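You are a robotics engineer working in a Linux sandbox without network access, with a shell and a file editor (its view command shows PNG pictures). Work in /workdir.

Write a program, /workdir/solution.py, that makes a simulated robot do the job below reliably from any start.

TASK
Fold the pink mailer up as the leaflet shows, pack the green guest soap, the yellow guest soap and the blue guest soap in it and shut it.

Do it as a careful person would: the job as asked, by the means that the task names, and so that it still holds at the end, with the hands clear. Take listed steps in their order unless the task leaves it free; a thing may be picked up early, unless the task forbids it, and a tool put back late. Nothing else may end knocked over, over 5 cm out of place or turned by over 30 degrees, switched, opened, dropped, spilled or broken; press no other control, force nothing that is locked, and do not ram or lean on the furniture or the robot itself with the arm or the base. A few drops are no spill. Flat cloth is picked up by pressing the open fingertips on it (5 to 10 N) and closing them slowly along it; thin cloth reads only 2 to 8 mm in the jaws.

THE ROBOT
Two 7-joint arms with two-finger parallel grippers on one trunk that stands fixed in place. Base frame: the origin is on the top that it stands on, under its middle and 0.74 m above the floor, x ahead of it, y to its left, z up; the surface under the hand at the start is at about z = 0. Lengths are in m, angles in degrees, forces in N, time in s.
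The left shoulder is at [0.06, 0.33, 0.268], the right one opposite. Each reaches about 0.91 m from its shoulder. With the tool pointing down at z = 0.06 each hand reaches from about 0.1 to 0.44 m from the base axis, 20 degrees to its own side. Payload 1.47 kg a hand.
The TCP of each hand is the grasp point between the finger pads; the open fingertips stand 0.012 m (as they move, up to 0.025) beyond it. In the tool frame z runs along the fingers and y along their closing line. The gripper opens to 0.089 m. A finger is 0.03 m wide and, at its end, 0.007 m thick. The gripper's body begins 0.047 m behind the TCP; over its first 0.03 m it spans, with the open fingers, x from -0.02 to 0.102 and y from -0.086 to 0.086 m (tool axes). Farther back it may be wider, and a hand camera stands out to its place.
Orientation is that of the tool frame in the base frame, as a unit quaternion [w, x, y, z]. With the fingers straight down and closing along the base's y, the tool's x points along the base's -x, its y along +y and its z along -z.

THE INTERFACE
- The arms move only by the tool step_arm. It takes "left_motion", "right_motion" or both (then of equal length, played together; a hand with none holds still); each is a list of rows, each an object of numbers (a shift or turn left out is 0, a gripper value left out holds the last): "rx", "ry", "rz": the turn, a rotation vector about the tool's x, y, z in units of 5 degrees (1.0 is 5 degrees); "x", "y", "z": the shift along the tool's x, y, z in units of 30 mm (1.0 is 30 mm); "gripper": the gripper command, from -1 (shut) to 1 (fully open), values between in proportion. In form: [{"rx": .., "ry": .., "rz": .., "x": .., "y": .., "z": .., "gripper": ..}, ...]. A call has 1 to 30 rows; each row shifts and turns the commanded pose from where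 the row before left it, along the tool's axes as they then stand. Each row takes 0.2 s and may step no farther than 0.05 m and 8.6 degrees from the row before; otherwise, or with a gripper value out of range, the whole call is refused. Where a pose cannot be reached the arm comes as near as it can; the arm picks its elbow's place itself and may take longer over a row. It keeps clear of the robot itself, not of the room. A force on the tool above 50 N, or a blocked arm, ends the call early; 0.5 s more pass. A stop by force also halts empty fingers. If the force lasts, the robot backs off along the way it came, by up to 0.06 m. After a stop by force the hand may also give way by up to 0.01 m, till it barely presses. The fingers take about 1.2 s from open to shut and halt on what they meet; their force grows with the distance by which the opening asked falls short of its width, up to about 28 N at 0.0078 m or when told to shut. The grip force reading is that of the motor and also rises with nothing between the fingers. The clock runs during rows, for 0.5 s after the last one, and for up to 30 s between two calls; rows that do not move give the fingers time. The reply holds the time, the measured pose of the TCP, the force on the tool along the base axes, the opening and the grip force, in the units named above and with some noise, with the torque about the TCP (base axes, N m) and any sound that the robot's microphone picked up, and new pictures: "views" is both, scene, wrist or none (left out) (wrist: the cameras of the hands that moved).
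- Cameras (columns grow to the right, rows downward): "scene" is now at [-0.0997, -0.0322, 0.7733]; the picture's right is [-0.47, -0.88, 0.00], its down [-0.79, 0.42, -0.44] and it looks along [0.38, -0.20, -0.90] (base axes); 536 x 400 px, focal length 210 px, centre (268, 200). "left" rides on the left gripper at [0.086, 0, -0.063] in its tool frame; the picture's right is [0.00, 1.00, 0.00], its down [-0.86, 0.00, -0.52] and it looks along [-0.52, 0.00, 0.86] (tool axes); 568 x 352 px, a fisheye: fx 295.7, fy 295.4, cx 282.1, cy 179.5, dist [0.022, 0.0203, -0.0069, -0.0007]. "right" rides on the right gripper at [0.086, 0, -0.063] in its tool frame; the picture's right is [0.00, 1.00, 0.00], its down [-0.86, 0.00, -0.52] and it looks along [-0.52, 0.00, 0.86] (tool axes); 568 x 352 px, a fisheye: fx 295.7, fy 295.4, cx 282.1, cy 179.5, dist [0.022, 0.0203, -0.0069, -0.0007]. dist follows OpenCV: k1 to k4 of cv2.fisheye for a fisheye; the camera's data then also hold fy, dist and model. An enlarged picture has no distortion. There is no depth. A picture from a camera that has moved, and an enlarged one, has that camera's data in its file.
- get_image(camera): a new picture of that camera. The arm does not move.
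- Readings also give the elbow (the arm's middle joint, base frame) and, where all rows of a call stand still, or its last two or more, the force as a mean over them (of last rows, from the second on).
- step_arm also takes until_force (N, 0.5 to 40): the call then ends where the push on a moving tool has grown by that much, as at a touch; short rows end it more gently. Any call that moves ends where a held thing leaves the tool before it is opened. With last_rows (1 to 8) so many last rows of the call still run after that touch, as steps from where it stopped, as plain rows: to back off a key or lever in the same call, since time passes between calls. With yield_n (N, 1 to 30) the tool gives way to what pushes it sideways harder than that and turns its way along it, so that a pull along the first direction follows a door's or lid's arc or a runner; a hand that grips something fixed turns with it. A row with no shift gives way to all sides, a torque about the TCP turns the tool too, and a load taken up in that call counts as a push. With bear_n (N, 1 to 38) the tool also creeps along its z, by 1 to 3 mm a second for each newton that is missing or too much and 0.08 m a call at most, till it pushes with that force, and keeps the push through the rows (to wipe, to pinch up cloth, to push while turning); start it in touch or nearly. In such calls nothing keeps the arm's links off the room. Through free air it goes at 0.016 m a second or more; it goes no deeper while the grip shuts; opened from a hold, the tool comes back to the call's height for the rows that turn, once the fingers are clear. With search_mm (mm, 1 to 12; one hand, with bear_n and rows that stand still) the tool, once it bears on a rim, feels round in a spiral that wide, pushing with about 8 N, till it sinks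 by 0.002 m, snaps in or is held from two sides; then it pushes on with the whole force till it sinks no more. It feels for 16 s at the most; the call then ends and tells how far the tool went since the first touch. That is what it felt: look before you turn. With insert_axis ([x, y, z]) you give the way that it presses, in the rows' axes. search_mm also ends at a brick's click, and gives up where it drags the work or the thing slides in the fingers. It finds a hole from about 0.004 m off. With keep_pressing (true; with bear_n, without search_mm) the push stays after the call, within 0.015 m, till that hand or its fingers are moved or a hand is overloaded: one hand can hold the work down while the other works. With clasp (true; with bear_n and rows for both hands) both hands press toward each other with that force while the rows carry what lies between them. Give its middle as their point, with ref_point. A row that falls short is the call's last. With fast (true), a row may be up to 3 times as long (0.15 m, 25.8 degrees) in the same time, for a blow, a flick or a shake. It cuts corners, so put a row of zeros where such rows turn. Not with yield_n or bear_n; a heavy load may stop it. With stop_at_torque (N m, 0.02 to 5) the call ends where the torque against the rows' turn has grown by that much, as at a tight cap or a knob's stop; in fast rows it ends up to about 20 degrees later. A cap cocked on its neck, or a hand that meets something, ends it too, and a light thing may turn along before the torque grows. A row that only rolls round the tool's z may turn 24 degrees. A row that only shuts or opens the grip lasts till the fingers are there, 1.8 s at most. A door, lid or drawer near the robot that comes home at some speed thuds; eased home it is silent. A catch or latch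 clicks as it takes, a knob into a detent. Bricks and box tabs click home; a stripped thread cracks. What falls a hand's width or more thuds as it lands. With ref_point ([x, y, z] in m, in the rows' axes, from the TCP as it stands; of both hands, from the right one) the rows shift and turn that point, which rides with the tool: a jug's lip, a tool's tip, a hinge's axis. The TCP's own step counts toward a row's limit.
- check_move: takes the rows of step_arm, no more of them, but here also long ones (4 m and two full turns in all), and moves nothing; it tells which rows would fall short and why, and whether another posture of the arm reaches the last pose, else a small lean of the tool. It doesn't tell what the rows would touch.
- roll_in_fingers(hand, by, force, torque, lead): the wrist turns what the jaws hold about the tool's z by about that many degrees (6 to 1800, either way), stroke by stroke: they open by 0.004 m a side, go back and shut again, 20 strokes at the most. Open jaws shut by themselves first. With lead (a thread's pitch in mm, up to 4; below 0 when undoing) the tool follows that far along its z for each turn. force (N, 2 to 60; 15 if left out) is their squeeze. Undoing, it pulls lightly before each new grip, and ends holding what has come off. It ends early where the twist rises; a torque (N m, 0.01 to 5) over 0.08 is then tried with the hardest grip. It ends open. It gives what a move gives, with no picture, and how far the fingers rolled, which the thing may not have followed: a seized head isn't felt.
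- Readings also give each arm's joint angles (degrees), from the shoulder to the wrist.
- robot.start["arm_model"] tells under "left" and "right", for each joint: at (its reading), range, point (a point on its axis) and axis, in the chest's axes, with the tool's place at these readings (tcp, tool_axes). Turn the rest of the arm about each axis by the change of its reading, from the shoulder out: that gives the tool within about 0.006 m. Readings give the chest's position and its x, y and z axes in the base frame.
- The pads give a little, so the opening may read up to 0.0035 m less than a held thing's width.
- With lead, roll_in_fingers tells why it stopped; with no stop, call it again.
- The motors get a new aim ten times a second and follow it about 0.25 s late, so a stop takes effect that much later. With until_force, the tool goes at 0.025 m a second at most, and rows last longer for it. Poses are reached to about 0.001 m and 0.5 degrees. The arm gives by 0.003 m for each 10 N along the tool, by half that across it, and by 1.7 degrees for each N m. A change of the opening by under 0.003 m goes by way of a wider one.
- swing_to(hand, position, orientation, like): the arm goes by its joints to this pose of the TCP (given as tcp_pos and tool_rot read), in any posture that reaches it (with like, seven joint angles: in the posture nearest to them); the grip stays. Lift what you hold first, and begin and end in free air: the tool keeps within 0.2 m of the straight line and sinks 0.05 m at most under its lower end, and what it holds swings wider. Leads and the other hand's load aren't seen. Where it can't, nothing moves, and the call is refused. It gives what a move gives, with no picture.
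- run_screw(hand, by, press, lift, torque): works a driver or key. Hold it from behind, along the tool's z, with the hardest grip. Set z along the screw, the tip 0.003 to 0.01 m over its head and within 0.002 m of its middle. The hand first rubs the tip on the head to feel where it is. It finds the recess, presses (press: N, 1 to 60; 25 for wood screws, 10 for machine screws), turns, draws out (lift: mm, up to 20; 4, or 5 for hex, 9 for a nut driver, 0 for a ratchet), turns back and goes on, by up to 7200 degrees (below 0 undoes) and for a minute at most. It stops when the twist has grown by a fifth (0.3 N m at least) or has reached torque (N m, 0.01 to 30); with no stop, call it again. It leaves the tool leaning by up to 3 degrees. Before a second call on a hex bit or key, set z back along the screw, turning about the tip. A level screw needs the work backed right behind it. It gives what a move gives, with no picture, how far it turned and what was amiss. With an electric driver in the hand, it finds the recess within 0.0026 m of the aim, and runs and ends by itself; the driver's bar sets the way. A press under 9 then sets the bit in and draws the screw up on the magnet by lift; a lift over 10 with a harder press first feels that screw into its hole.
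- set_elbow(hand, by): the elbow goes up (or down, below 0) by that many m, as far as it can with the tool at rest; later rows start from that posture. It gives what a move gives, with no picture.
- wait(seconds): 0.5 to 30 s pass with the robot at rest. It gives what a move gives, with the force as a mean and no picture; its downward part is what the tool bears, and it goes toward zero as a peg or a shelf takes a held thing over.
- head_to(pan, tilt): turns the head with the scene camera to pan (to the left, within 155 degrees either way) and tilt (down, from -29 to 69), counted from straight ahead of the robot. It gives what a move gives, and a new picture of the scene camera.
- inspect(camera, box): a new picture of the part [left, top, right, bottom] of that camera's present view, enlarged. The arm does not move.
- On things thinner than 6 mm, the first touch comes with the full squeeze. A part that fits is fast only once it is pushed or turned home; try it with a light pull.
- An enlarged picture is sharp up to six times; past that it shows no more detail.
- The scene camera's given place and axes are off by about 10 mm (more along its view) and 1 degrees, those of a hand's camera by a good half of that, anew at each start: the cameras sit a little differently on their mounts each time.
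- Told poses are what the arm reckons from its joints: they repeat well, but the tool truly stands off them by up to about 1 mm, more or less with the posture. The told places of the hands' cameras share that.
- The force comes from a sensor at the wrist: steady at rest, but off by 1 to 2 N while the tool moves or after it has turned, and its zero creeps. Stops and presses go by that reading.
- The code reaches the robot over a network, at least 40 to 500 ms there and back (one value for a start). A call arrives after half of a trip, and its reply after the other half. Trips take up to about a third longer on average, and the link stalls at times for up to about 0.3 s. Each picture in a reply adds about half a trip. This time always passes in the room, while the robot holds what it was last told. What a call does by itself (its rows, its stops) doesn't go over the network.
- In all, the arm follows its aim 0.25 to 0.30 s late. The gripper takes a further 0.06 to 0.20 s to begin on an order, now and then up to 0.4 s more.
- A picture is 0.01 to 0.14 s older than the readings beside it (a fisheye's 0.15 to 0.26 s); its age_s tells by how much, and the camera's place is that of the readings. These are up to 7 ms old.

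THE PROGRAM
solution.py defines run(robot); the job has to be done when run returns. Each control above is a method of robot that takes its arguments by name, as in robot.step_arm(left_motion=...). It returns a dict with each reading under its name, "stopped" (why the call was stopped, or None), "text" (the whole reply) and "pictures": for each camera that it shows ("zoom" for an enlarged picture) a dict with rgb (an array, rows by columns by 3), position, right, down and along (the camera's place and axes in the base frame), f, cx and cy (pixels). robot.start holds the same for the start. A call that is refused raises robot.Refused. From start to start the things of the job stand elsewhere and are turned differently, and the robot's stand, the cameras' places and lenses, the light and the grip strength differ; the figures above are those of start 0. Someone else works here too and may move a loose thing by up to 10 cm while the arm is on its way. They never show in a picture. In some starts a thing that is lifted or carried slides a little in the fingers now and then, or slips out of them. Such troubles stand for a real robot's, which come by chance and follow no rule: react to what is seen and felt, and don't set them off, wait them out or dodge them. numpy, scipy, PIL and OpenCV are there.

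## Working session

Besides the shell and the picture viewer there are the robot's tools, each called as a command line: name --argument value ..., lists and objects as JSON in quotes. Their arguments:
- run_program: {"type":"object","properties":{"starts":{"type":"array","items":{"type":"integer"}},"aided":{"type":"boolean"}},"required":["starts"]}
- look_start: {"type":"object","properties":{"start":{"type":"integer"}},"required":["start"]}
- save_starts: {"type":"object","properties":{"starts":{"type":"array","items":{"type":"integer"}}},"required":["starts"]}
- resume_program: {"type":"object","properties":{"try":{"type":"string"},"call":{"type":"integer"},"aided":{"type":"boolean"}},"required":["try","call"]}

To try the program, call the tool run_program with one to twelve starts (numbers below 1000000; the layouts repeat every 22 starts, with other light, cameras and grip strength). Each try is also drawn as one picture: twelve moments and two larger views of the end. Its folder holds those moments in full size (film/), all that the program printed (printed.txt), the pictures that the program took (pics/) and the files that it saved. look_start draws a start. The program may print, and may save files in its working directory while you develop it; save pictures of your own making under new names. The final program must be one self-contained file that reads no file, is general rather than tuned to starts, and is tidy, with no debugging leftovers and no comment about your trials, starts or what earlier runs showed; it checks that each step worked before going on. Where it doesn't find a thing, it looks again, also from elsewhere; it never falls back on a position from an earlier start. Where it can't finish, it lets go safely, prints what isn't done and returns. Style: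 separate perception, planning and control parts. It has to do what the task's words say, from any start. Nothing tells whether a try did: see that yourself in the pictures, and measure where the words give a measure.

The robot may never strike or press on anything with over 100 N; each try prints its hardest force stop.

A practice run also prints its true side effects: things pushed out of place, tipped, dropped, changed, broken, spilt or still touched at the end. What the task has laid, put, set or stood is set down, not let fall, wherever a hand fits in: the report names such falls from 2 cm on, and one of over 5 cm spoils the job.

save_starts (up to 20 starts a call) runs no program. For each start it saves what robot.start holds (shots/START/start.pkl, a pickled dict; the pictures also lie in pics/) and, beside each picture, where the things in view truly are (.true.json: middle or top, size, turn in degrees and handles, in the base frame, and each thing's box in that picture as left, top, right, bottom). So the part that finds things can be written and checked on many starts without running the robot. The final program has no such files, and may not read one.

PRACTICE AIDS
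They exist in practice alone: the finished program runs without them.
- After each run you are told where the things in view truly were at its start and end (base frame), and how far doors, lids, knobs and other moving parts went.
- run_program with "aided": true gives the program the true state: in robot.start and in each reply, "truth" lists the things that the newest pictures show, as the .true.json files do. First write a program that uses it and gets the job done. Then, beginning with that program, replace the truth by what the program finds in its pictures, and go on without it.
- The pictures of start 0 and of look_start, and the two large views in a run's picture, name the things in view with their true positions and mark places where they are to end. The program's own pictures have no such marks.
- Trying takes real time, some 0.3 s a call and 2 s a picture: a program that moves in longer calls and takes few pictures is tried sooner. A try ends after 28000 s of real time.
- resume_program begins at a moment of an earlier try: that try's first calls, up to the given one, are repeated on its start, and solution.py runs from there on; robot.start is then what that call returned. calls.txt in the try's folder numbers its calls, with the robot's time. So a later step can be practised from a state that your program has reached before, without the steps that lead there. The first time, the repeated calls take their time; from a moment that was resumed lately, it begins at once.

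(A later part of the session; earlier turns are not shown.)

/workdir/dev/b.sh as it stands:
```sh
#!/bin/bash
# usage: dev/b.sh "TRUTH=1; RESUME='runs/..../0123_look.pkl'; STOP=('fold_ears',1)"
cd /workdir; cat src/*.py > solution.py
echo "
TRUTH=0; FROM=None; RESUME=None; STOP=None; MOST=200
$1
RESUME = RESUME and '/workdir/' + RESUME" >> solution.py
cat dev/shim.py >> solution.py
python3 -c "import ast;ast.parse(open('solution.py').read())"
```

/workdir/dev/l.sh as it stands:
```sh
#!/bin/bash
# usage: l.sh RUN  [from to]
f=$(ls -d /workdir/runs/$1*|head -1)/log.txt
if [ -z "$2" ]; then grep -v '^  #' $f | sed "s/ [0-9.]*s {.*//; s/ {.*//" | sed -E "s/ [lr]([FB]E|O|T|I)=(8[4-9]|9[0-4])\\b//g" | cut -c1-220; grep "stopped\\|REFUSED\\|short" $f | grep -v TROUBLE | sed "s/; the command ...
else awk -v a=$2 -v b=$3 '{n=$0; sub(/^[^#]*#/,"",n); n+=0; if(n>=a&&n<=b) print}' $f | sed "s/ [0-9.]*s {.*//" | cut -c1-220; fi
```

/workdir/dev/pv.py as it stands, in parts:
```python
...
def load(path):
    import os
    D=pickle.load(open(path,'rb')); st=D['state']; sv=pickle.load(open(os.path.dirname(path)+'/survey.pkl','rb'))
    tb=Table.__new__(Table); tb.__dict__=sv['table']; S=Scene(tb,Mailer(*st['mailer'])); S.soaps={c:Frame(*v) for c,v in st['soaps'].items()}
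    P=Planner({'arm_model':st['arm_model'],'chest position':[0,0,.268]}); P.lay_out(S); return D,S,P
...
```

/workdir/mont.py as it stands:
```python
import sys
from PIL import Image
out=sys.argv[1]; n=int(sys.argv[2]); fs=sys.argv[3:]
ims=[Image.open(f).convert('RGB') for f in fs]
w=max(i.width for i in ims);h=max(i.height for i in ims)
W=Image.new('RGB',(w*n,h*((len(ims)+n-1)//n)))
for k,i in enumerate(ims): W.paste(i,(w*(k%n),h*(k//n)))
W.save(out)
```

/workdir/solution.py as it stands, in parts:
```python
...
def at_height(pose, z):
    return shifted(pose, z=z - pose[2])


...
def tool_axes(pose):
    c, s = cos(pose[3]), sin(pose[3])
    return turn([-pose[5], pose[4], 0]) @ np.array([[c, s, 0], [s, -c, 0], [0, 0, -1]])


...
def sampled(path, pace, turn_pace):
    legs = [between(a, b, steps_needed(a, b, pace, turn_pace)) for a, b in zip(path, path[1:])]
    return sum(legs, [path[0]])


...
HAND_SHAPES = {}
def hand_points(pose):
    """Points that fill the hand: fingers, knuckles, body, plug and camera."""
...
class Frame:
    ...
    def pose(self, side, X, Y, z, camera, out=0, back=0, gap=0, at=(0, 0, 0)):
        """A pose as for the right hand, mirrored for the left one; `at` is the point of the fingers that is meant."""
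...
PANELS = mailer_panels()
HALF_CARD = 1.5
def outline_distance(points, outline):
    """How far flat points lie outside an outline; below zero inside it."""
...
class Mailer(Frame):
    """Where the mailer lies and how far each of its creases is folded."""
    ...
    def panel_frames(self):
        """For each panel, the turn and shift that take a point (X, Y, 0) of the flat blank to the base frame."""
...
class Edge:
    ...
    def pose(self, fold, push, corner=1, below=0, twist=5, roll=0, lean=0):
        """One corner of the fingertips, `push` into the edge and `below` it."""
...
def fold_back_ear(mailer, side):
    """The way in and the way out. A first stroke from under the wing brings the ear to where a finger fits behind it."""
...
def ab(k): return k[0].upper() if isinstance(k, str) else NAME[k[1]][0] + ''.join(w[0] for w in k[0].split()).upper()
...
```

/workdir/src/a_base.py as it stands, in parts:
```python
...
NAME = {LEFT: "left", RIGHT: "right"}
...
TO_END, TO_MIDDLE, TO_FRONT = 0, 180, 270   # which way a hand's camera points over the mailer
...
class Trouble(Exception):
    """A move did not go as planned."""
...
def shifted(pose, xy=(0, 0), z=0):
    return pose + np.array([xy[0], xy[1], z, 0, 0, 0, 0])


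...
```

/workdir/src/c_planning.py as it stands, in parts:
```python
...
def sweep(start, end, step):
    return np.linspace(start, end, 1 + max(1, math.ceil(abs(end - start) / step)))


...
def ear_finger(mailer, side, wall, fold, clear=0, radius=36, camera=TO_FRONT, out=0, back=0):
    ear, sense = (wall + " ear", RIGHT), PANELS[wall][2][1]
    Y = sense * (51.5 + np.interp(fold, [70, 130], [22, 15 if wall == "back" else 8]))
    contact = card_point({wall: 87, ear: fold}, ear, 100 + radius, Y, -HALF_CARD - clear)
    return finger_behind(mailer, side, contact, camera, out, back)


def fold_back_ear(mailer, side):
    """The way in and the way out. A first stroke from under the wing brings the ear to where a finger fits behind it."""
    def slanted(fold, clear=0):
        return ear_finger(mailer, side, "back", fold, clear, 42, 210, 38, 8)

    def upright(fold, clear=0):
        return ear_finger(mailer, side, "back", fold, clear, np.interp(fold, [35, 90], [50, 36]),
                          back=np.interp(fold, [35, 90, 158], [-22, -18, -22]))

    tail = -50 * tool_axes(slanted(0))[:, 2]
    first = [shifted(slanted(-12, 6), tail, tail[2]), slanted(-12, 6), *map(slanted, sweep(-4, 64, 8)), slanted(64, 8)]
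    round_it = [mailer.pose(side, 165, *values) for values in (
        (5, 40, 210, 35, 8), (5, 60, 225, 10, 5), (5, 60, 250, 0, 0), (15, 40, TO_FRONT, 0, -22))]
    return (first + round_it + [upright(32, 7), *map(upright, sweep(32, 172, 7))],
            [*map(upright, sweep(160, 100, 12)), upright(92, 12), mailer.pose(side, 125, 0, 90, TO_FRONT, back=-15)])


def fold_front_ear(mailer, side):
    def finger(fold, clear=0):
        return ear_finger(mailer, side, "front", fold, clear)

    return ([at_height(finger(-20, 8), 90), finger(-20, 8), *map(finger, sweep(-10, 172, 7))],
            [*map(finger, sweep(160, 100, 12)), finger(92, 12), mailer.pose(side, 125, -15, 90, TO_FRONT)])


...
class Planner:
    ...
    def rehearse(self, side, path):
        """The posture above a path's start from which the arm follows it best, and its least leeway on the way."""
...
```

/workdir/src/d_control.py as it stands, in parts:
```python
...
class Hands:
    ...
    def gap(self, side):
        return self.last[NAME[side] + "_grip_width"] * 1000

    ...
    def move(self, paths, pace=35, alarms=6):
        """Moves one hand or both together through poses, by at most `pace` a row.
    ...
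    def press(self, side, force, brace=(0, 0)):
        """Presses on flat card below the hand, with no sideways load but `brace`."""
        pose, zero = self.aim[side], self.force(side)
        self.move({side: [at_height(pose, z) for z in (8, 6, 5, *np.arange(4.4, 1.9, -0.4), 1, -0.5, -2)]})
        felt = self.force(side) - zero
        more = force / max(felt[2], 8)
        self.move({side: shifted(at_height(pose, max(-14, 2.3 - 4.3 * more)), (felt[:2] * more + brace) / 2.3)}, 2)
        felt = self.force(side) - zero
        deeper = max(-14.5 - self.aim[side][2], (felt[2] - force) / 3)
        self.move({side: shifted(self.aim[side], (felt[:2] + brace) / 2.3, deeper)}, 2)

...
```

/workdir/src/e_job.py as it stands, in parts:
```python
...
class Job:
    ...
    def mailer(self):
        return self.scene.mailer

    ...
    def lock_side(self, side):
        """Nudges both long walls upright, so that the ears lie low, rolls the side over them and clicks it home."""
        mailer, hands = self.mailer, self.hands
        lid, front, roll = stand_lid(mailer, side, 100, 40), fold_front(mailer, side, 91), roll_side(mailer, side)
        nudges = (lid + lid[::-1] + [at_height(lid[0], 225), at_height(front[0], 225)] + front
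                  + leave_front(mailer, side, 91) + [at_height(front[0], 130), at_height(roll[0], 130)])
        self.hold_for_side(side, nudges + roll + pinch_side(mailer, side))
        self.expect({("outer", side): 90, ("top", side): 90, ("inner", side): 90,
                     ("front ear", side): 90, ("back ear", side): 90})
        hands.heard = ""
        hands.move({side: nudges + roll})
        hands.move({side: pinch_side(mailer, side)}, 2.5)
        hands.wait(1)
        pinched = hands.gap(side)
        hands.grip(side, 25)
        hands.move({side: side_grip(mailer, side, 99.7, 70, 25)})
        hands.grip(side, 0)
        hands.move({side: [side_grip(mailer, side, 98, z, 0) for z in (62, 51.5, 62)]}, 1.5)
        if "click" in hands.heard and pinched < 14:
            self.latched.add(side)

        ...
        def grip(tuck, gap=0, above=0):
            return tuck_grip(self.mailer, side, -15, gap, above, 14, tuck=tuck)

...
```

```bash
cd /workdir && for r in 066 067 068 069 070 071 072 073 074 075 076; do echo == $r; dev/l.sh $r | grep -v '^LOOK' | grep -A1 'fold_ears\|lock_side\|lift_side' | grep -v '^--' | cut -c1-150; done 2>/dev/null | head -70
```

```text
== 066
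ACT #327 fold_ears [-1]
ACT #354 lift_side [-1]
ACT #375 lock_side [-1]
TROUBLE it found no way there; nothing moved [('lock_side', 1571), ('hold_for_side', 1507), ('hold_down', 1496), ('approach', 1425), ('hover', 1414), 
ACT #383 lock_side [-1]
TROUBLE it found no way there; nothing moved [('lock_side', 1571), ('hold_for_side', 1507), ('hold_down', 1496), ('approach', 1425), ('hover', 1414), 
ACT #391 lock_side [-1]
TROUBLE it found no way there; nothing moved [('lock_side', 1571), ('hold_for_side', 1507), ('hold_down', 1496), ('approach', 1425), ('hover', 1414), 
  #378 REFUSED swing_to it found no way there; nothing moved
== 067
ACT #379 lock_side [-1]
   unseen ['F', 'B', 'lFE', 'lBE', 'lO', 'lT', 'lI']
ACT #406 lock_side [-1]
   unseen ['F', 'B', 'lFE', 'lBE', 'lO', 'lT', 'lI']
ACT #432 lock_side [-1]
   unseen ['F', 'B', 'lFE', 'lBE', 'lO', 'lT', 'lI']
== 068
ACT #358 lift_side [-1]
   unseen ['F', 'B', 'lFE', 'lBE', 'lO', 'lT', 'lI']
ACT #382 lock_side [-1]
   unseen ['F', 'B', 'lFE', 'lBE', 'lO', 'lT', 'lI']
ACT #411 lock_side [-1]
   unseen ['F', 'B', 'lFE', 'lBE', 'lO', 'lT', 'lI']
ACT #438 lock_side [-1]
   unseen ['F', 'B', 'lFE', 'lBE', 'lO', 'lT', 'lI']
== 069
ACT #357 lift_side [-1]
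ACT #378 lock_side [-1]
ACT #404 lock_side [-1]
ACT #429 lock_side [-1]
== 070
ACT #398 fold_ears [-1]
TROUBLE the mailer is no longer where it was [('fold_ears', 1609), ('hold_for_side', 1565), ('hold_down', 1554), ('approach', 1485), ('f', 1831), ('co
TRUE      (258,-57,-87.0) F=89 B=106 L=49 lFE=95 lO=9 rFE=-12 rBE=-10
ACT #410 fold_ears [-1]
TROUBLE stopped in row 2 (right hand): the force on the tool passed its limit at 59 N (the readings are from after the stop); the commanded pose is no
TRUE      (270,-48,-88.5) F=88 B=106 L=50 lFE=95 lO=10 rFE=-12 rBE=-10 rW=45
== 071
ACT #381 lock_side [-1]
TRUE      (251,-55,-90.0) F=89 B=86 L=8 lBE=95 lO=14 lT=-9 rFE=-12 rBE=-10
ACT #409 lock_side [-1]
TRUE      (250,-55,-90.0) F=90 B=86 L=7 rFE=-12 rBE=-10
ACT #451 fold_ears [1]
TRUE      (255,54,-90.0) F=89 B=87 L=7 rFE=96 rBE=95
ACT #475 lift_side [1]
TRUE      (255,52,-90.0) F=89 B=86 L=7 rFE=96 rBE=95 rO=22
ACT #495 lock_side [1]
TRUE      (254,52,-90.6) F=91 B=87 L=8 rO=15
ACT #523 lock_side [1]
TRUE      (255,51,-90.0) F=91 B=88 L=7 rO=20
ACT #548 lock_side [1]
TRUE      (255,51,-90.0) F=91 B=88 L=7 rBE=97 rO=22
== 072
ACT #478 lift_side [1]
TRUE      (256,52,-89.4) F=89 B=86 L=7 rFE=96 rBE=96 rO=27
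ACT #499 lock_side [1]
TRUE      (257,52,-89.4) F=89 B=88 L=7 rBE=97 rO=17
ACT #524 lock_side [1]
TRUE      (257,51,-89.4) F=90 B=88 L=7 rO=18
ACT #549 lock_side [1]
TRUE      (257,51,-90.0) F=90 B=88 L=7 rO=18
== 073
ACT #502 lock_side [1]
TRUE      (257,52,-89.4) F=90 B=88 L=7 rO=17
ACT #530 lock_side [1]
TRUE      (257,51,-89.4) F=91 B=88 L=7 rBE=97 rO=17
ACT #556 lock_side [1]
TRUE      (257,51,-89.4) F=92 B=88 L=7 rBE=97 rO=18
== 074
```

```bash
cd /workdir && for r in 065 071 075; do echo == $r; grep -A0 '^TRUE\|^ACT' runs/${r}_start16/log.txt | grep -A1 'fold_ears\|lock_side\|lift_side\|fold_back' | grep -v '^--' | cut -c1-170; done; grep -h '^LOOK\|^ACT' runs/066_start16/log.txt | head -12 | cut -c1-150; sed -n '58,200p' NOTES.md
```

```text
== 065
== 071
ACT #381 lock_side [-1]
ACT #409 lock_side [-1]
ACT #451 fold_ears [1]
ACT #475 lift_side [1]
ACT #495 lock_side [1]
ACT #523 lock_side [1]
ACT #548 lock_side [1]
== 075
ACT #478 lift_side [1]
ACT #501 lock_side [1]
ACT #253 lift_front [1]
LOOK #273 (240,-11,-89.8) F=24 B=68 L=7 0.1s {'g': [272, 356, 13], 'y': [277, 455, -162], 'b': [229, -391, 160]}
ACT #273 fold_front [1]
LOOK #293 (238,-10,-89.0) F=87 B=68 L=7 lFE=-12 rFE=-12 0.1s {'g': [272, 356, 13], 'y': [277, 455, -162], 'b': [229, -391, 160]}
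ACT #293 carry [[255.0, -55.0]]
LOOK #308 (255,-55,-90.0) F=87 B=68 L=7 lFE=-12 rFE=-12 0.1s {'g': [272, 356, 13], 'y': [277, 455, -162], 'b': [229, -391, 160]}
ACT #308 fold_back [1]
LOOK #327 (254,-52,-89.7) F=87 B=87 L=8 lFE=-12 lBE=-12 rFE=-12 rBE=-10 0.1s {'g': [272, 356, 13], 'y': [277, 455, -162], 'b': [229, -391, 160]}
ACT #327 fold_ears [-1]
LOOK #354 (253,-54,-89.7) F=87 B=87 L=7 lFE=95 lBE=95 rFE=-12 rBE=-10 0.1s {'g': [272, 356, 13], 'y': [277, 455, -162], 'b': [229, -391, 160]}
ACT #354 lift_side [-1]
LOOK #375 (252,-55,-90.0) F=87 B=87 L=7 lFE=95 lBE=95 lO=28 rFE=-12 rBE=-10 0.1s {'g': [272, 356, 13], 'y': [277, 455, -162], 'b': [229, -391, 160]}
```

```bash
cd /workdir && cat dev/show.py dev/mont.py; python3 dev/show.py runs/084_start16/0298_look.pkl runs/084_start16/0321_look.pkl runs/084_start16/0353_look.pkl
```

```text
exec(open('/workdir/dev/pv.py').read())
ims=[]
for f in sys.argv[1:]:
    D=pickle.load(open(f,'rb')); r=[cv2.resize(pic(p)['rgb'],(int(p and 568),400 if c=='scene' else 352))[:,:,::-1] for c,p in D['pics'][:3]]; r=[x[-352:] if len(x)==352 else cv2.resize(x,(472,352)) for x in r]; ims.append(np.hstack(r))
w=max(i.shape[1] for i in ims); cv2.imwrite('/tmp/m.png',np.vstack([np.pad(i,((0,0),(0,w-i.shape[1]),(0,0))) for i in ims]))cat: dev/mont.py: No such file or directory
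```

View /tmp/m.png

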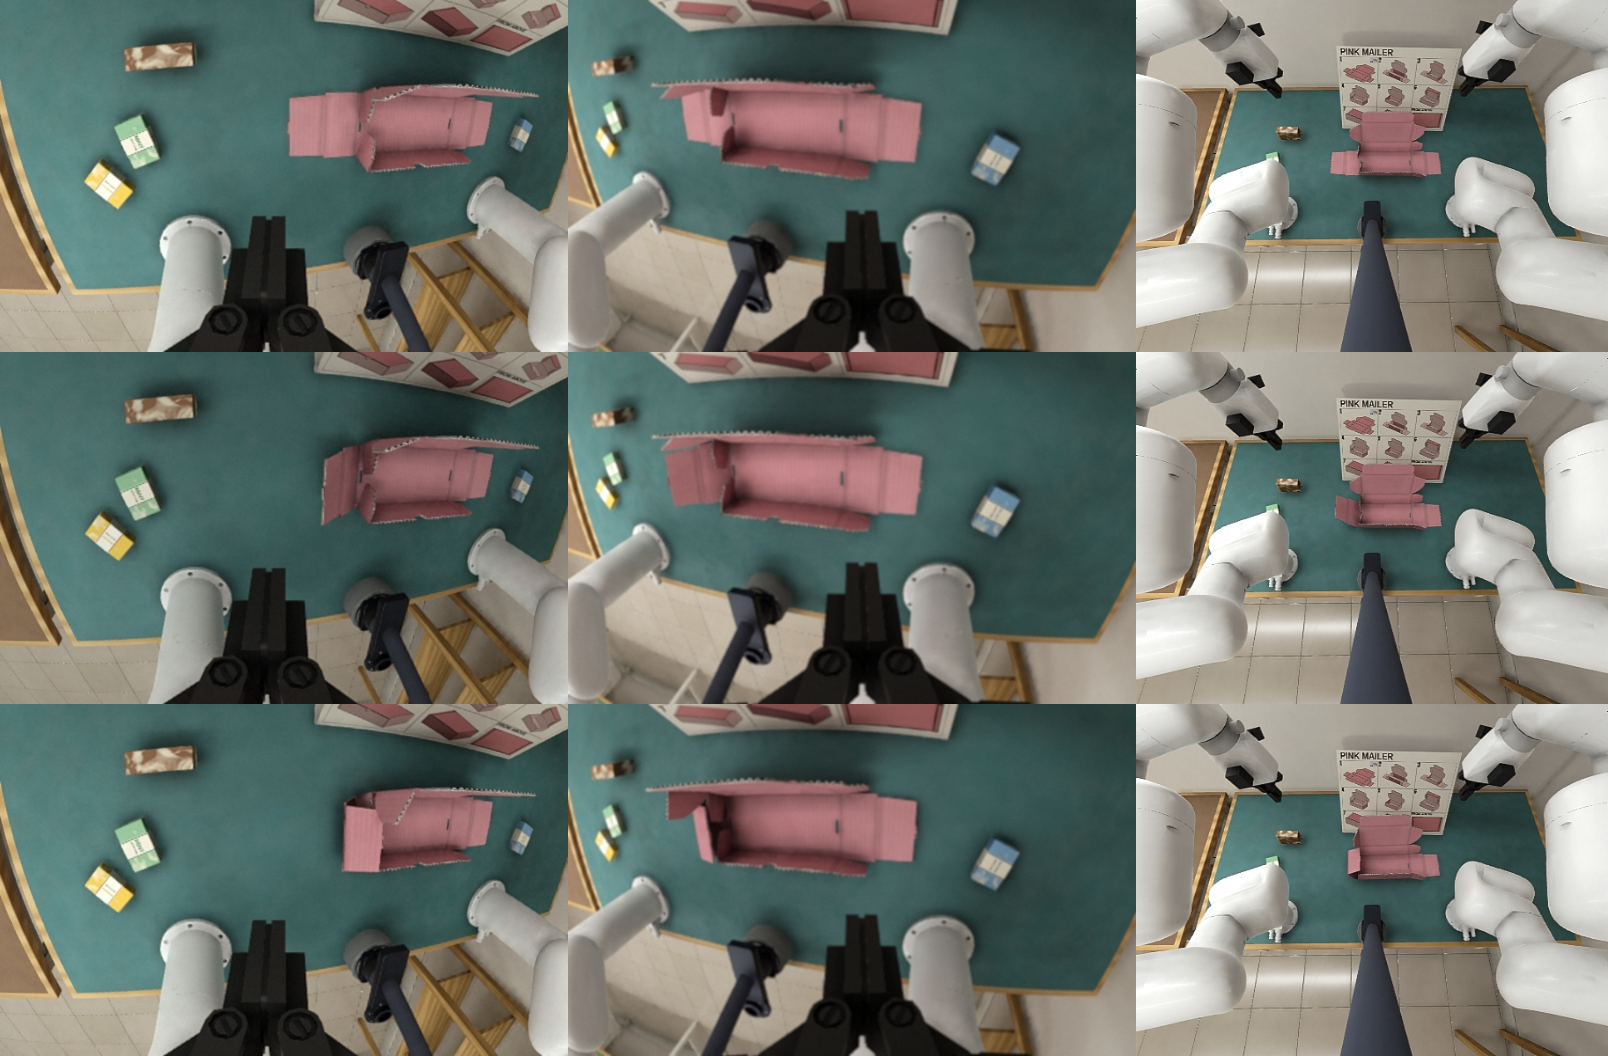

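```bash
cd /workdir && dev/l.sh 066 327 354 | cut -c1-110; dev/l.sh 071 451 475 | cut -c1-130 | sed -n '9,17p'; diff <(sed -n '/^def fold_back_ear/,/^def fold_front_ear/p' runs/066_start16/solution.py) <(sed -n '/^def fold_back_ear/,/^def fold_front_ear/p' solution.py)
```

```text
LOOK #327 (254,-52,-89.7) F=87 B=87 L=8 lFE=-12 lBE=-12 rFE=-12 rBE=-10
ACT #327 fold_ears [-1]
  #328 step_ t692 l[-292.2,52.6,329.7] F[-2,0,2] g0.0 r[187.6,50.7,326.9] F[0,1,0] g80.4 
  #329 swing t696 l[-292.2,52.6,329.8] F[-2,0,2] g0.0 r[75.5,-20.1,250.0] F[0,1,0] g88.8 
  #330 swing t699 l[-167.7,86.1,249.5] F[-1,1,1] g0.0 r[75.4,-19.9,250.2] F[0,1,0] g88.8 
  #331 step_ t701 l[-167.9,86.1,249.9] F[-1,1,1] g0.0 r[76.5,-20.1,57.8] F[0,1,0] g88.8 
  #332 step_ t702 l[-167.9,86.1,249.8] F[-1,1,1] g0.0 r[75.9,-19.4,56.0] F[1,1,0] g88.8 
  #333 step_ t703 l[-167.9,86.1,249.8] F[-1,1,1] g0.0 r[75.3,-20.4,57.6] F[0,1,0] g88.8 
  #335 step_ t705 l[-167.9,86.1,249.8] F[-1,1,0] g0.0 r[75.5,-20.4,12.6] F[0,1,0] g88.8 
  #336 step_ t708 l[-168.0,86.1,249.8] F[-1,1,0] g0.0 r[74.9,-20.1,2.2] F[2,-3,13] g89.1 
  #337 step_ t710 l[-168.0,86.1,249.8] F[-1,1,0] g0.0 r[74.7,-20.0,2.1] F[3,2,16] g89.1 
  #338 step_ t711 l[-168.0,86.1,249.8] F[-1,1,0] g0.0 r[75.0,-20.0,2.0] F[1,-1,23] g89.1 
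  #339 step_ t713 l[-168.2,86.1,60.7] F[-1,1,1] g0.0 r[75.1,-20.0,2.0] F[1,-1,22] g89.1 
  #340 step_ t722 l[-165.5,15.3,39.9] F[1,-1,0] g0.0 r[75.0,-19.9,1.9] F[1,-1,22] g89.1 
  #341 step_ t727 l[-67.4,31.6,17.4] F[1,-1,0] g0.0 r[75.1,-19.9,1.8] F[1,0,22] g89.1 
  #342 wait t733 l[-67.5,31.5,17.5] F[1,-1,0] g0.0 r[75.1,-19.9,1.8] F[1,0,22] g89.1 
  #343 step_ t736 l[-125.1,-0.1,90.5] F[1,0,0] g0.0 r[75.1,-19.8,1.8] F[2,1,22] g89.1 
  #344 step_ t742 l[-73.5,-22.5,10.8] F[0,0,0] g0.0 r[75.1,-19.8,1.8] F[1,0,22] g89.7 
  #345 step_ t744 l[-66.9,-30.1,11.0] F[0,1,0] g0.0 r[75.1,-19.8,1.8] F[1,0,22] g89.7 
  #346 wait t749 l[-67.2,-30.2,11.0] F[0,0,0] g0.0 r[75.1,-19.8,1.8] F[1,0,22] g89.7 
  #347 step_ t752 l[-125.2,-15.1,90.7] F[1,0,-1] g0.0 r[75.0,-19.8,1.8] F[1,0,21] g89.7 
  #348 step_ t755 l[-125.1,-15.2,250.6] F[0,0,0] g0.0 r[78.4,-23.1,249.9] F[0,1,-1] g88.8 
  #349 swing t758 l[-292.0,52.8,329.9] F[-2,0,2] g0.0 r[78.1,-22.8,250.0] F[0,1,0] g88.8 
  #350 step_ t760 l[-291.9,52.8,329.9] F[-2,0,2] g0.0 r[78.3,-22.2,249.4] F[0,1,0] g13.2 
  #351 swing t764 l[-291.9,52.8,329.9] F[-2,0,2] g0.0 r[187.7,50.3,330.0] F[0,1,1] g0.0 
LOOK #354 (253,-54,-89.7) F=87 B=87 L=7 lFE=95 lBE=95 rFE=-12 rBE=-10
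ACT #354 lift_side [-1]
  #459 step_ t1006 l[-99.5,-23.7,17.2] F[0,0,-1] g9.6 r[167.7,86.2,60.7] F[0,2,1] g0.0 
  #460 step_ t1015 l[-99.5,-23.8,17.1] F[0,0,0] g9.6 r[165.1,14.9,40.4] F[1,1,0] g0.0 
  #461 step_ t1021 l[-99.4,-23.4,17.3] F[1,1,0] g9.6 r[67.2,31.5,18.2] F[1,1,0] g0.0 
  #462 wait t1026 l[-99.5,-23.7,17.2] F[1,1,0] g9.6 r[67.2,31.4,18.4] F[0,1,0] g0.0 
  #463 step_ t1029 l[-99.5,-23.8,17.1] F[1,0,0] g9.6 r[125.2,-0.2,90.1] F[0,1,1] g0.0 
  #464 step_ t1036 l[-99.5,-23.8,17.1] F[0,-1,0] g9.6 r[73.7,-21.7,11.5] F[1,2,0] g0.0 
  #465 step_ t1037 l[-99.6,-23.9,17.1] F[0,-1,0] g9.6 r[66.6,-30.0,11.3] F[1,2,0] g0.0 
  #466 wait t1043 l[-99.5,-23.8,17.1] F[1,-1,0] g9.6 r[66.8,-30.0,11.2] F[0,2,0] g0.0 
  #467 step_ t1046 l[-99.5,-23.8,17.1] F[0,0,0] g9.6 r[125.2,-14.8,90.3] F[1,2,0] g0.0 
```

```bash
cd /workdir && diff <(sed -n '1,/^def mailer_panels/p;/^def finger_behind/,/^def lid_finger/p;/^def ear_finger/,/^def side_grip/p;/def _timed/,/def move/p' runs/066_start16/solution.py) <(sed -n '1,/^def mailer_panels/p;/^def finger_behind/,/^def lid_finger/p;/^def ear_finger/,/^def side_grip/p;/def _timed/,/def move/p' solution.py) | cut -c1-170 | head -60
cat >> dev/pv.py <<'E'
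def fine_hand(pose):
    global HAND_SHAPES, block_points
    keep,bp=HAND_SHAPES,block_points; HAND_SHAPES=FINE
    block_points=lambda *L: np.stack(np.meshgrid(*[np.linspace(a,b,2+int((b-a)/7)) for a,b in L]),-1).reshape(-1,len(L))
    try: return hand_points(pose)
    finally: HAND_SHAPES,block_points=keep,bp
FINE={}
def gaps(M,pose):
    pts=fine_hand(pose); out={}
    for name,(axes,origin) in M.panel_frames().items():
        flat=(pts-origin)@axes; d=np.hypot(np.maximum(outline_distance(flat,PANELS[name][3]),0),np.maximum(abs(flat[:,2])-HALF_CARD,0)); i=d.argmin(); out[ab(name)]=(d[i],((pts[i]-pose[:3])@tool_axes(pose)).round().tolist())
    return out
E
cat > /tmp/t5.py <<'E'
exec(open('dev/pv.py').read())
for B,L in ((87,8),(89,8),(91,8)):
    M=Mailer(0,0,0,{'back':B,'lid':L,'front':88}); a,b=fold_back_ear(M,1); print(B,L)
    for p in sampled([at_height(a[0],250)]+a+b,20,14):
        g={k:(round(v[0],1),v[1]) for k,v in gaps(M,p).items() if v[0]<6 and k in('rW','L','T','B','F')}
        if g: print('  ',p.round(),g)
E
python3 /tmp/t5.py
```

```text
215a216,229
>     def _timed(self, paths, pace):
>         """The poses row by row. The arms lag and would cut a sharp corner, so they rest there."""
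>         paths = {side: np.vstack([self.aim[side], path]) for side, path in paths.items()}
>         rows, speed = {side: [] for side in paths}, None
>         for leg in range(1, max(map(len, paths.values()))):
>             ends = {side: path[np.minimum([leg - 1, leg], len(path) - 1)] for side, path in paths.items()}
>             steps = max(steps_needed(a, b, pace) for a, b in ends.values())
>             before, speed = speed, np.array([b[:3] - a[:3] for a, b in ends.values()]) / steps
>             corner = leg > 1 and np.linalg.norm(speed - before) > 12
>             for side, (a, b) in ends.items():
>                 rows[side] += [a] * (2 if corner else 0) + between(a, b, steps)
>         return rows
> 
>     def move(self, paths, pace=35, alarms=6):
87 8
   [137.  80.  22. 210.  38.   8.   0.] {'rW': (np.float64(5.0), [78.0, -6.0, -85.0])}
   [141.  69.  23. 210.  38.   8.   0.] {'rW': (np.float64(5.8), [78.0, 6.0, -85.0])}
   [165.   5.  60. 225.  10.   5.   0.] {'rW': (np.float64(4.1), [2.0, 50.0, -58.0])}
   [165.   5.  60. 238.   5.   2.   0.] {'rW': (np.float64(4.1), [-16.0, 48.0, -72.0])}
   [165.   5.  60. 250.   0.   0.   0.] {'rW': (np.float64(2.9), [-23.0, 48.0, -72.0])}
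   [151.  40.  24. 270.   0. -22.   0.] {'rW': (np.float64(4.6), [-47.0, 13.0, -101.0])}
   [148.  34.  24. 270.   0. -22.   0.] {'rW': (np.float64(5.8), [-53.0, 13.0, -101.0])}
   [144.  30.  25. 270.   0. -21.   0.] {'rW': (np.float64(5.7), [-53.0, 13.0, -101.0])}
   [ 67.  32.  18. 270.   0. -22.   0.] {'B': (np.float64(5.6), [-15.0, 6.0, 0.0]), 'L': (np.float64(3.1), [-53.0, -0.0, -101.0])}
89 8
   [137.  80.  22. 210.  38.   8.   0.] {'rW': (np.float64(5.9), [84.0, -12.0, -85.0])}
   [165.   5.  60. 225.  10.   5.   0.] {'rW': (np.float64(1.1), [7.0, 50.0, -67.0])}
   [165.   5.  60. 238.   5.   2.   0.] {'rW': (np.float64(1.0), [-7.0, 50.0, -67.0])}
   [165.   5.  60. 250.   0.   0.   0.] {'rW': (np.float64(0.0), [-23.0, 48.0, -72.0])}
   [155.  46.  24. 270.   0. -22.   0.] {'rW': (np.float64(5.0), [-23.0, 34.0, -72.0])}
   [151.  40.  24. 270.   0. -22.   0.] {'rW': (np.float64(3.3), [-41.0, 13.0, -101.0])}
   [148.  34.  24. 270.   0. -22.   0.] {'rW': (np.float64(4.1), [-47.0, 13.0, -101.0])}
   [144.  30.  25. 270.   0. -21.   0.] {'rW': (np.float64(4.7), [-53.0, 13.0, -101.0])}
   [139.  25.  25. 270.   0. -21.   0.] {'rW': (np.float64(3.9), [-53.0, 13.0, -101.0])}
   [134.  22.  25. 270.   0. -20.   0.] {'rW': (np.float64(4.4), [-53.0, 13.0, -101.0])}
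   [128.  19.  25. 270.   0. -20.   0.] {'rW': (np.float64(5.6), [-53.0, 13.0, -101.0])}
   [110.  16.  23. 270.   0. -18.   0.] {'rW': (np.float64(5.6), [-53.0, -0.0, -101.0])}
   [ 69.  27.  18. 270.   0. -22.   0.] {'L': (np.float64(2.9), [-53.0, -0.0, -101.0])}
   [ 67.  32.  18. 270.   0. -22.   0.] {'B': (np.float64(4.9), [-15.0, 6.0, 0.0]), 'L': (np.float64(0.0), [-53.0, -0.0, -101.0]), 'T': (np.float64(5.2), [-53.0, -0.0, -121.0])}
   [ 72.  25.  18. 270.   0. -22.   0.] {'L': (np.float64(5.6), [-53.0, -0.0, -101.0])}
91 8
   [165.   5.  60. 225.  10.   5.   0.] {'rW': (np.float64(0.0), [7.0, 50.0, -58.0])}
   [165.   5.  60. 238.   5.   2.   0.] {'rW': (np.float64(0.0), [-7.0, 50.0, -58.0])}
   [165.   5.  60. 250.   0.   0.   0.] {'rW': (np.float64(0.0), [-16.0, 48.0, -72.0])}
   [165.   8.  53. 257.   0.  -7.   0.] {'rW': (np.float64(4.8), [-23.0, 48.0, -78.0])}
   [155.  46.  24. 270.   0. -22.   0.] {'rW': (np.float64(1.5), [-30.0, 39.0, -102.0])}
   [151.  40.  24. 270.   0. -22.   0.] {'rW': (np.float64(2.9), [-36.0, 13.0, -101.0])}
   [148.  34.  24. 270.   0. -22.   0.] {'rW': (np.float64(2.8), [-41.0, 13.0, -101.0])}
   [144.  30.  25. 270.   0. -21.   0.] {'rW': (np.float64(3.2), [-47.0, 13.0, -101.0])}
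   [139.  25.  25. 270.   0. -21.   0.] {'rW': (np.float64(3.2), [-47.0, 13.0, -101.0])}
   [134.  22.  25. 270.   0. -20.   0.] {'rW': (np.float64(2.1), [-53.0, 13.0, -101.0])}
   [128.  19.  25. 270.   0. -20.   0.] {'rW': (np.float64(0.9), [-53.0, 13.0, -101.0])}
   [122.  17.  25. 270.   0. -19.   0.] {'rW': (np.float64(1.6), [-53.0, 13.0, -101.0])}
   [116.  16.  24. 270.   0. -19.   0.] {'rW': (np.float64(1.7), [-53.0, -0.0, -101.0])}
   [110.  16.  23. 270.   0. -18.   0.] {'L': (np.float64(4.7), [-53.0, 13.0, -101.0]), 'rW': (np.float64(0.9), [-53.0, -0.0, -101.0])}
   [106.  16.  22. 270.   0. -18.   0.] {'L': (np.float64(2.0), [-53.0, 13.0, -101.0]), 'rW': (np.float64(1.8), [-53.0, -0.0, -101.0])}
   [103.  15.  22. 270.   0. -19.   0.] {'L': (np.float64(3.5), [-53.0, 13.0, -101.0]), 'rW': (np.float64(3.5), [-53.0, -0.0, -101.0])}
   [100.  14.  21. 270.   0. -19.   0.] {'L': (np.float64(5.0), [-53.0, 13.0, -101.0]), 'rW': (np.float64(5.0), [-53.0, -0.0, -101.0])}
   [ 80.  18.  18. 270.   0. -21.   0.] {'L': (np.float64(5.9), [-53.0, -0.0, -101.0]), 'rW': (np.float64(5.9), [-53.0, -13.0, -101.0])}
   [ 77.  20.  18. 270.   0. -22.   0.] {'L': (np.float64(4.3), [-53.0, -0.0, -101.0]), 'rW': (np.float64(4.9), [-53.0, -13.0, -101.0])}
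   [ 73.  24.  18. 270.   0. -22.   0.] {'L': (np.float64(2.0), [-53.0, -0.0, -101.0])}
   [ 69.  27.  18. 270.   0. -22.   0.] {'L': (np.float64(0.0), [-53.0, -0.0, -101.0]), 'T': (np.float64(4.0), [-53.0, -0.0, -121.0])}
   [ 67.  32.  18. 270.   0. -22.   0.] {'B': (np.float64(4.1), [-15.0, 6.0, 0.0]), 'L': (np.float64(0.0), [-53.0, -0.0, -114.0]), 'T': (np.float64(0.0), [-53.0, -0.0, -127.0])}
   [ 72.  25.  18. 270.   0. -22.   0.] {'L': (np.float64(1.0), [-53.0, -0.0, -101.0]), 'T': (np.float64(5.9), [-53.0, -0.0, -121.0])}
   [ 78.  19.  18. 270.   0. -21.   0.] {'L': (np.float64(5.0), [-53.0, -0.0, -101.0]), 'rW': (np.float64(5.1), [-53.0, -13.0, -101.0])}
   [ 98.  14.  21. 270.   0. -19.   0.] {'L': (np.float64(5.5), [-53.0, 6.0, -101.0]), 'rW': (np.float64(5.5), [-53.0, -0.0, -101.0])}
   [104.  15.  22. 270.   0. -19.   0.] {'L': (np.float64(3.0), [-53.0, 13.0, -101.0]), 'rW': (np.float64(3.0), [-53.0, -0.0, -101.0])}
   [119.  16.  23. 270.   0. -18.   0.] {'rW': (np.float64(1.4), [-53.0, -0.0, -101.0])}
```

```bash
cd /workdir && cat > /tmp/t5.py <<'E'
exec(open('dev/pv.py').read())
D,S,P=load('runs/084_start16/0269_look.pkl')
def fbe(mailer, side, R, leans):
    def slanted(fold, clear=0): return ear_finger(mailer, side, "back", fold, clear, 42, 210, 38, 8)
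    def upright(fold, clear=0):
        return ear_finger(mailer, side, "back", fold, clear, np.interp(fold, [35, 90], [50, 36]), back=np.interp(fold, [35, 90, 158], leans))
    tail = -50 * tool_axes(slanted(0))[:, 2]
    first = [shifted(slanted(-12, 6), tail, tail[2]), slanted(-12, 6), *map(slanted, sweep(-4, 64, 8)), slanted(64, 8)]
    round_it = [mailer.pose(side, *values) for values in R]
    return [at_height(first[0],250)]+first, [first[-1]]+round_it+[upright(32,7)], [upright(32, 7), *map(upright, sweep(32, 172, 7))], [*map(upright, sweep(160, 100, 12)), upright(92, 12), mailer.pose(side, 125, 0, 90, TO_FRONT, back=-15), at_height(fold_front_ear(mailer,side)[0][0],90)], *fold_front_ear(mailer,side)
for R,leans in (([(165,5,40,210,35,8),(165,5,60,225,10,5),(165,5,60,250,0,0),(165,15,40,270,0,-22)],[-22,-18,-22]),
   ([(160,-5,35,225,25,-5),(172,5,35,270,0,-22)],[-22,-18,-22]),
   ([(160,-5,35,225,25,-5),(172,5,35,270,0,-22)],[-26,-24,-27]),
   ([(160,-5,35,225,15,-8),(172,10,35,270,0,-22)],[-26,-24,-27]),
   ([(160,-5,35,225,15,-8),(172,10,35,270,0,-22)],[-28,-27,-30]),
   ):
  print(R,leans)
  for B,L in ((84,6),(88,8),(92,8)):
    M=Mailer(0,0,0,{'back':B,'lid':L,'front':90,('front ear',1):-12,('back ear',1):33}); o=[]
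    for i,part in enumerate(fbe(M,1,R,leans)):
        G=[gaps(M,p) for p in sampled(part,12,8)]; ks=['rW','L','T']+(['F','rFE'] if i<4 else [])+(['rBE'] if i==1 else [])
        o.append(' '.join('%s%.0f'%(k,min(g[k][0] for g in G)) for k in ks if min(g[k][0] for g in G)<12))
    print('   ',B,L,' | '.join(o))
  for s in NAME:
    for x in (235,255):
      M=Mailer(x,P.stations[s].xy[1],-90,{'back':88,'lid':8}); print('    leeway',s,x,round(P.rehearse(s,sum(fbe(M,s,R,leans),[])[1:])[0]),end='')
  print()
E
python3 /tmp/t5.py
```

```text
[(165, 5, 40, 210, 35, 8), (165, 5, 60, 225, 10, 5), (165, 5, 60, 250, 0, 0), (165, 15, 40, 270, 0, -22)] [-22, -18, -22]
    84 6 rW4 | rW7 rBE0 | rW8 |  |  | 
    88 8 rW6 | rW1 rBE0 | rW4 L1 T7 | rW8 L8 | rW3 L2 T1 | rW3 L2 T1
    92 8 rW7 | rW0 rBE0 | rW0 L0 T0 | rW0 L0 T4 | rW0 L0 T0 | rW0 L0 T0
    leeway -1 235 27    leeway -1 255 30    leeway 1 235 27    leeway 1 255 30
[(160, -5, 35, 225, 25, -5), (172, 5, 35, 270, 0, -22)] [-22, -18, -22]
    84 6 rW4 | rW8 rBE0 | rW8 |  |  | 
    88 8 rW6 | rW6 rBE0 | rW4 L1 T7 | rW8 L8 | rW3 L2 T1 | rW3 L2 T1
    92 8 rW7 | rW0 rBE0 | rW0 L0 T0 | rW0 L0 T4 | rW0 L0 T0 | rW0 L0 T0
    leeway -1 235 14    leeway -1 255 24    leeway 1 235 14    leeway 1 255 24
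[(160, -5, 35, 225, 25, -5), (172, 5, 35, 270, 0, -22)] [-26, -24, -27]
    84 6 rW4 | rW11 rBE0 | rW11 |  |  | 
    88 8 rW6 | rW7 rBE0 | rW7 L10 |  | rW3 L2 T1 | rW3 L2 T1
    92 8 rW7 | rW5 rBE0 | rW4 L1 T7 | rW10 L8 | rW0 L0 T0 | rW0 L0 T0
    leeway -1 235 14    leeway -1 255 24    leeway 1 235 14    leeway 1 255 24
[(160, -5, 35, 225, 15, -8), (172, 10, 35, 270, 0, -22)] [-26, -24, -27]
    84 6 rW4 | rW9 rBE0 | rW11 |  |  | 
    88 8 rW6 | rW7 rBE0 | rW7 L10 |  | rW3 L2 T1 | rW3 L2 T1
    92 8 rW7 | rW5 rBE0 | rW4 L1 T7 | rW10 L8 | rW0 L0 T0 | rW0 L0 T0
    leeway -1 235 20    leeway -1 255 27    leeway 1 235 20    leeway 1 255 27
[(160, -5, 35, 225, 15, -8), (172, 10, 35, 270, 0, -22)] [-28, -27, -30]
    84 6 rW4 | rW9 rBE0 |  |  |  | 
    88 8 rW6 | rW7 rBE0 | rW8 |  | rW3 L2 T1 | rW3 L2 T1
    92 8 rW7 | rW5 rBE0 | rW5 L6 |  | rW0 L0 T0 | rW0 L0 T0
    leeway -1 235 19    leeway -1 255 27    leeway 1 235 19    leeway 1 255 27
```

```bash
cd /workdir && python3 - <<'E'
import sys; sys.path.insert(0,'dev'); from ed import *
sub('c',"back=np.interp(fold, [35, 90, 158], [-22, -18, -22]))","back=np.interp(fold, [35, 158], [-25, -30]))")
sub('c',"""    round_it = [mailer.pose(side, 165, *values) for values in (
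        (5, 40, 210, 35, 8), (5, 60, 225, 10, 5), (5, 60, 250, 0, 0), (15, 40, TO_FRONT, 0, -22))]
""","""    round_it = [mailer.pose(side, 160, -5, 35, 225, 15, -8), mailer.pose(side, 172, 10, 35, TO_FRONT, 0, -22)]
""")
sub('c',"mailer.pose(side, 125, 0, 90, TO_FRONT, back=-15)])","mailer.pose(side, 125, -15, 90, TO_FRONT, back=-20)])")
sub('c',"""return ear_finger(mailer, side, "front", fold, clear)""","""return ear_finger(mailer, side, "front", fold, clear, back=np.interp(fold, [30, 70, 110, 150], [0, -12, -12, 0]))""")
sub('c',"mailer.pose(side, 125, -15, 90, TO_FRONT)])","mailer.pose(side, 125, -35, 90, TO_FRONT, back=-12)])")
sub('d',"""        deeper = max(-14.5 - self.aim[side][2], (felt[2] - force) / 3)
        self.move({side: shifted(self.aim[side], (felt[:2] + brace) / 2.3, deeper)}, 2)""","""        deeper = max(-14.5 - self.aim[side][2], min(0, felt[2] - force) / 3)
        self.move({side: shifted(self.aim[side], (felt[:2] + brace) / 3.5, deeper)}, 2)""")
sub('e',"""        pinched = hands.gap(side)
        hands.grip(side, 25)
""","""        if hands.gap(side) > 14:
            raise Trouble("the side did not roll down")
        hands.grip(side, 25)
""")
sub('e','''if "click" in hands.heard and pinched < 14:''','''if "click" in hands.heard:''')
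E
cat > /tmp/t5.py <<'E'
exec(open('dev/pv.py').read())
D,S,P=load('runs/084_start16/0269_look.pkl')
for B,L in ((84,6),(88,8),(92,8)):
    M=Mailer(0,0,0,{'back':B,'lid':L,'front':90,('front ear',1):-12,('back ear',1):33}); o=[]
    for i,part in enumerate([*fold_back_ear(M,1),*fold_front_ear(M,1)]):
        G=[gaps(M,p) for p in sampled(part,12,8)]; ks=['rW','L','T','F','B']+(['rFE'] if i<2 else [])
        o.append(' '.join('%s%.0f'%(k,min(g[k][0] for g in G)) for k in ks if min(g[k][0] for g in G)<12))
    print('   ',B,L,' | '.join(o))
for s in NAME:
    for x in (235,255):
      M=Mailer(x,P.stations[s].xy[1],-90,{'back':88,'lid':8}); print('    leeway',s,x,round(P.rehearse(s,sum([*fold_back_ear(M,s),*fold_front_ear(M,s)],[]))[0]),end='')
E
python3 /tmp/t5.py; dev/b.sh "RESUME='runs/084_start16/0269_look.pkl'"
```

```text
    84 6 rW4 B7 |  | F5 | F12
    88 8 rW6 B5 |  | rW9 L8 T7 F5 | rW9 L8 T7 F12
    92 8 rW3 L6 B4 | B11 | rW1 L0 T0 F5 | rW0 L0 T0 F12
    leeway -1 235 19    leeway -1 255 27    leeway 1 235 19    leeway 1 255 27
```

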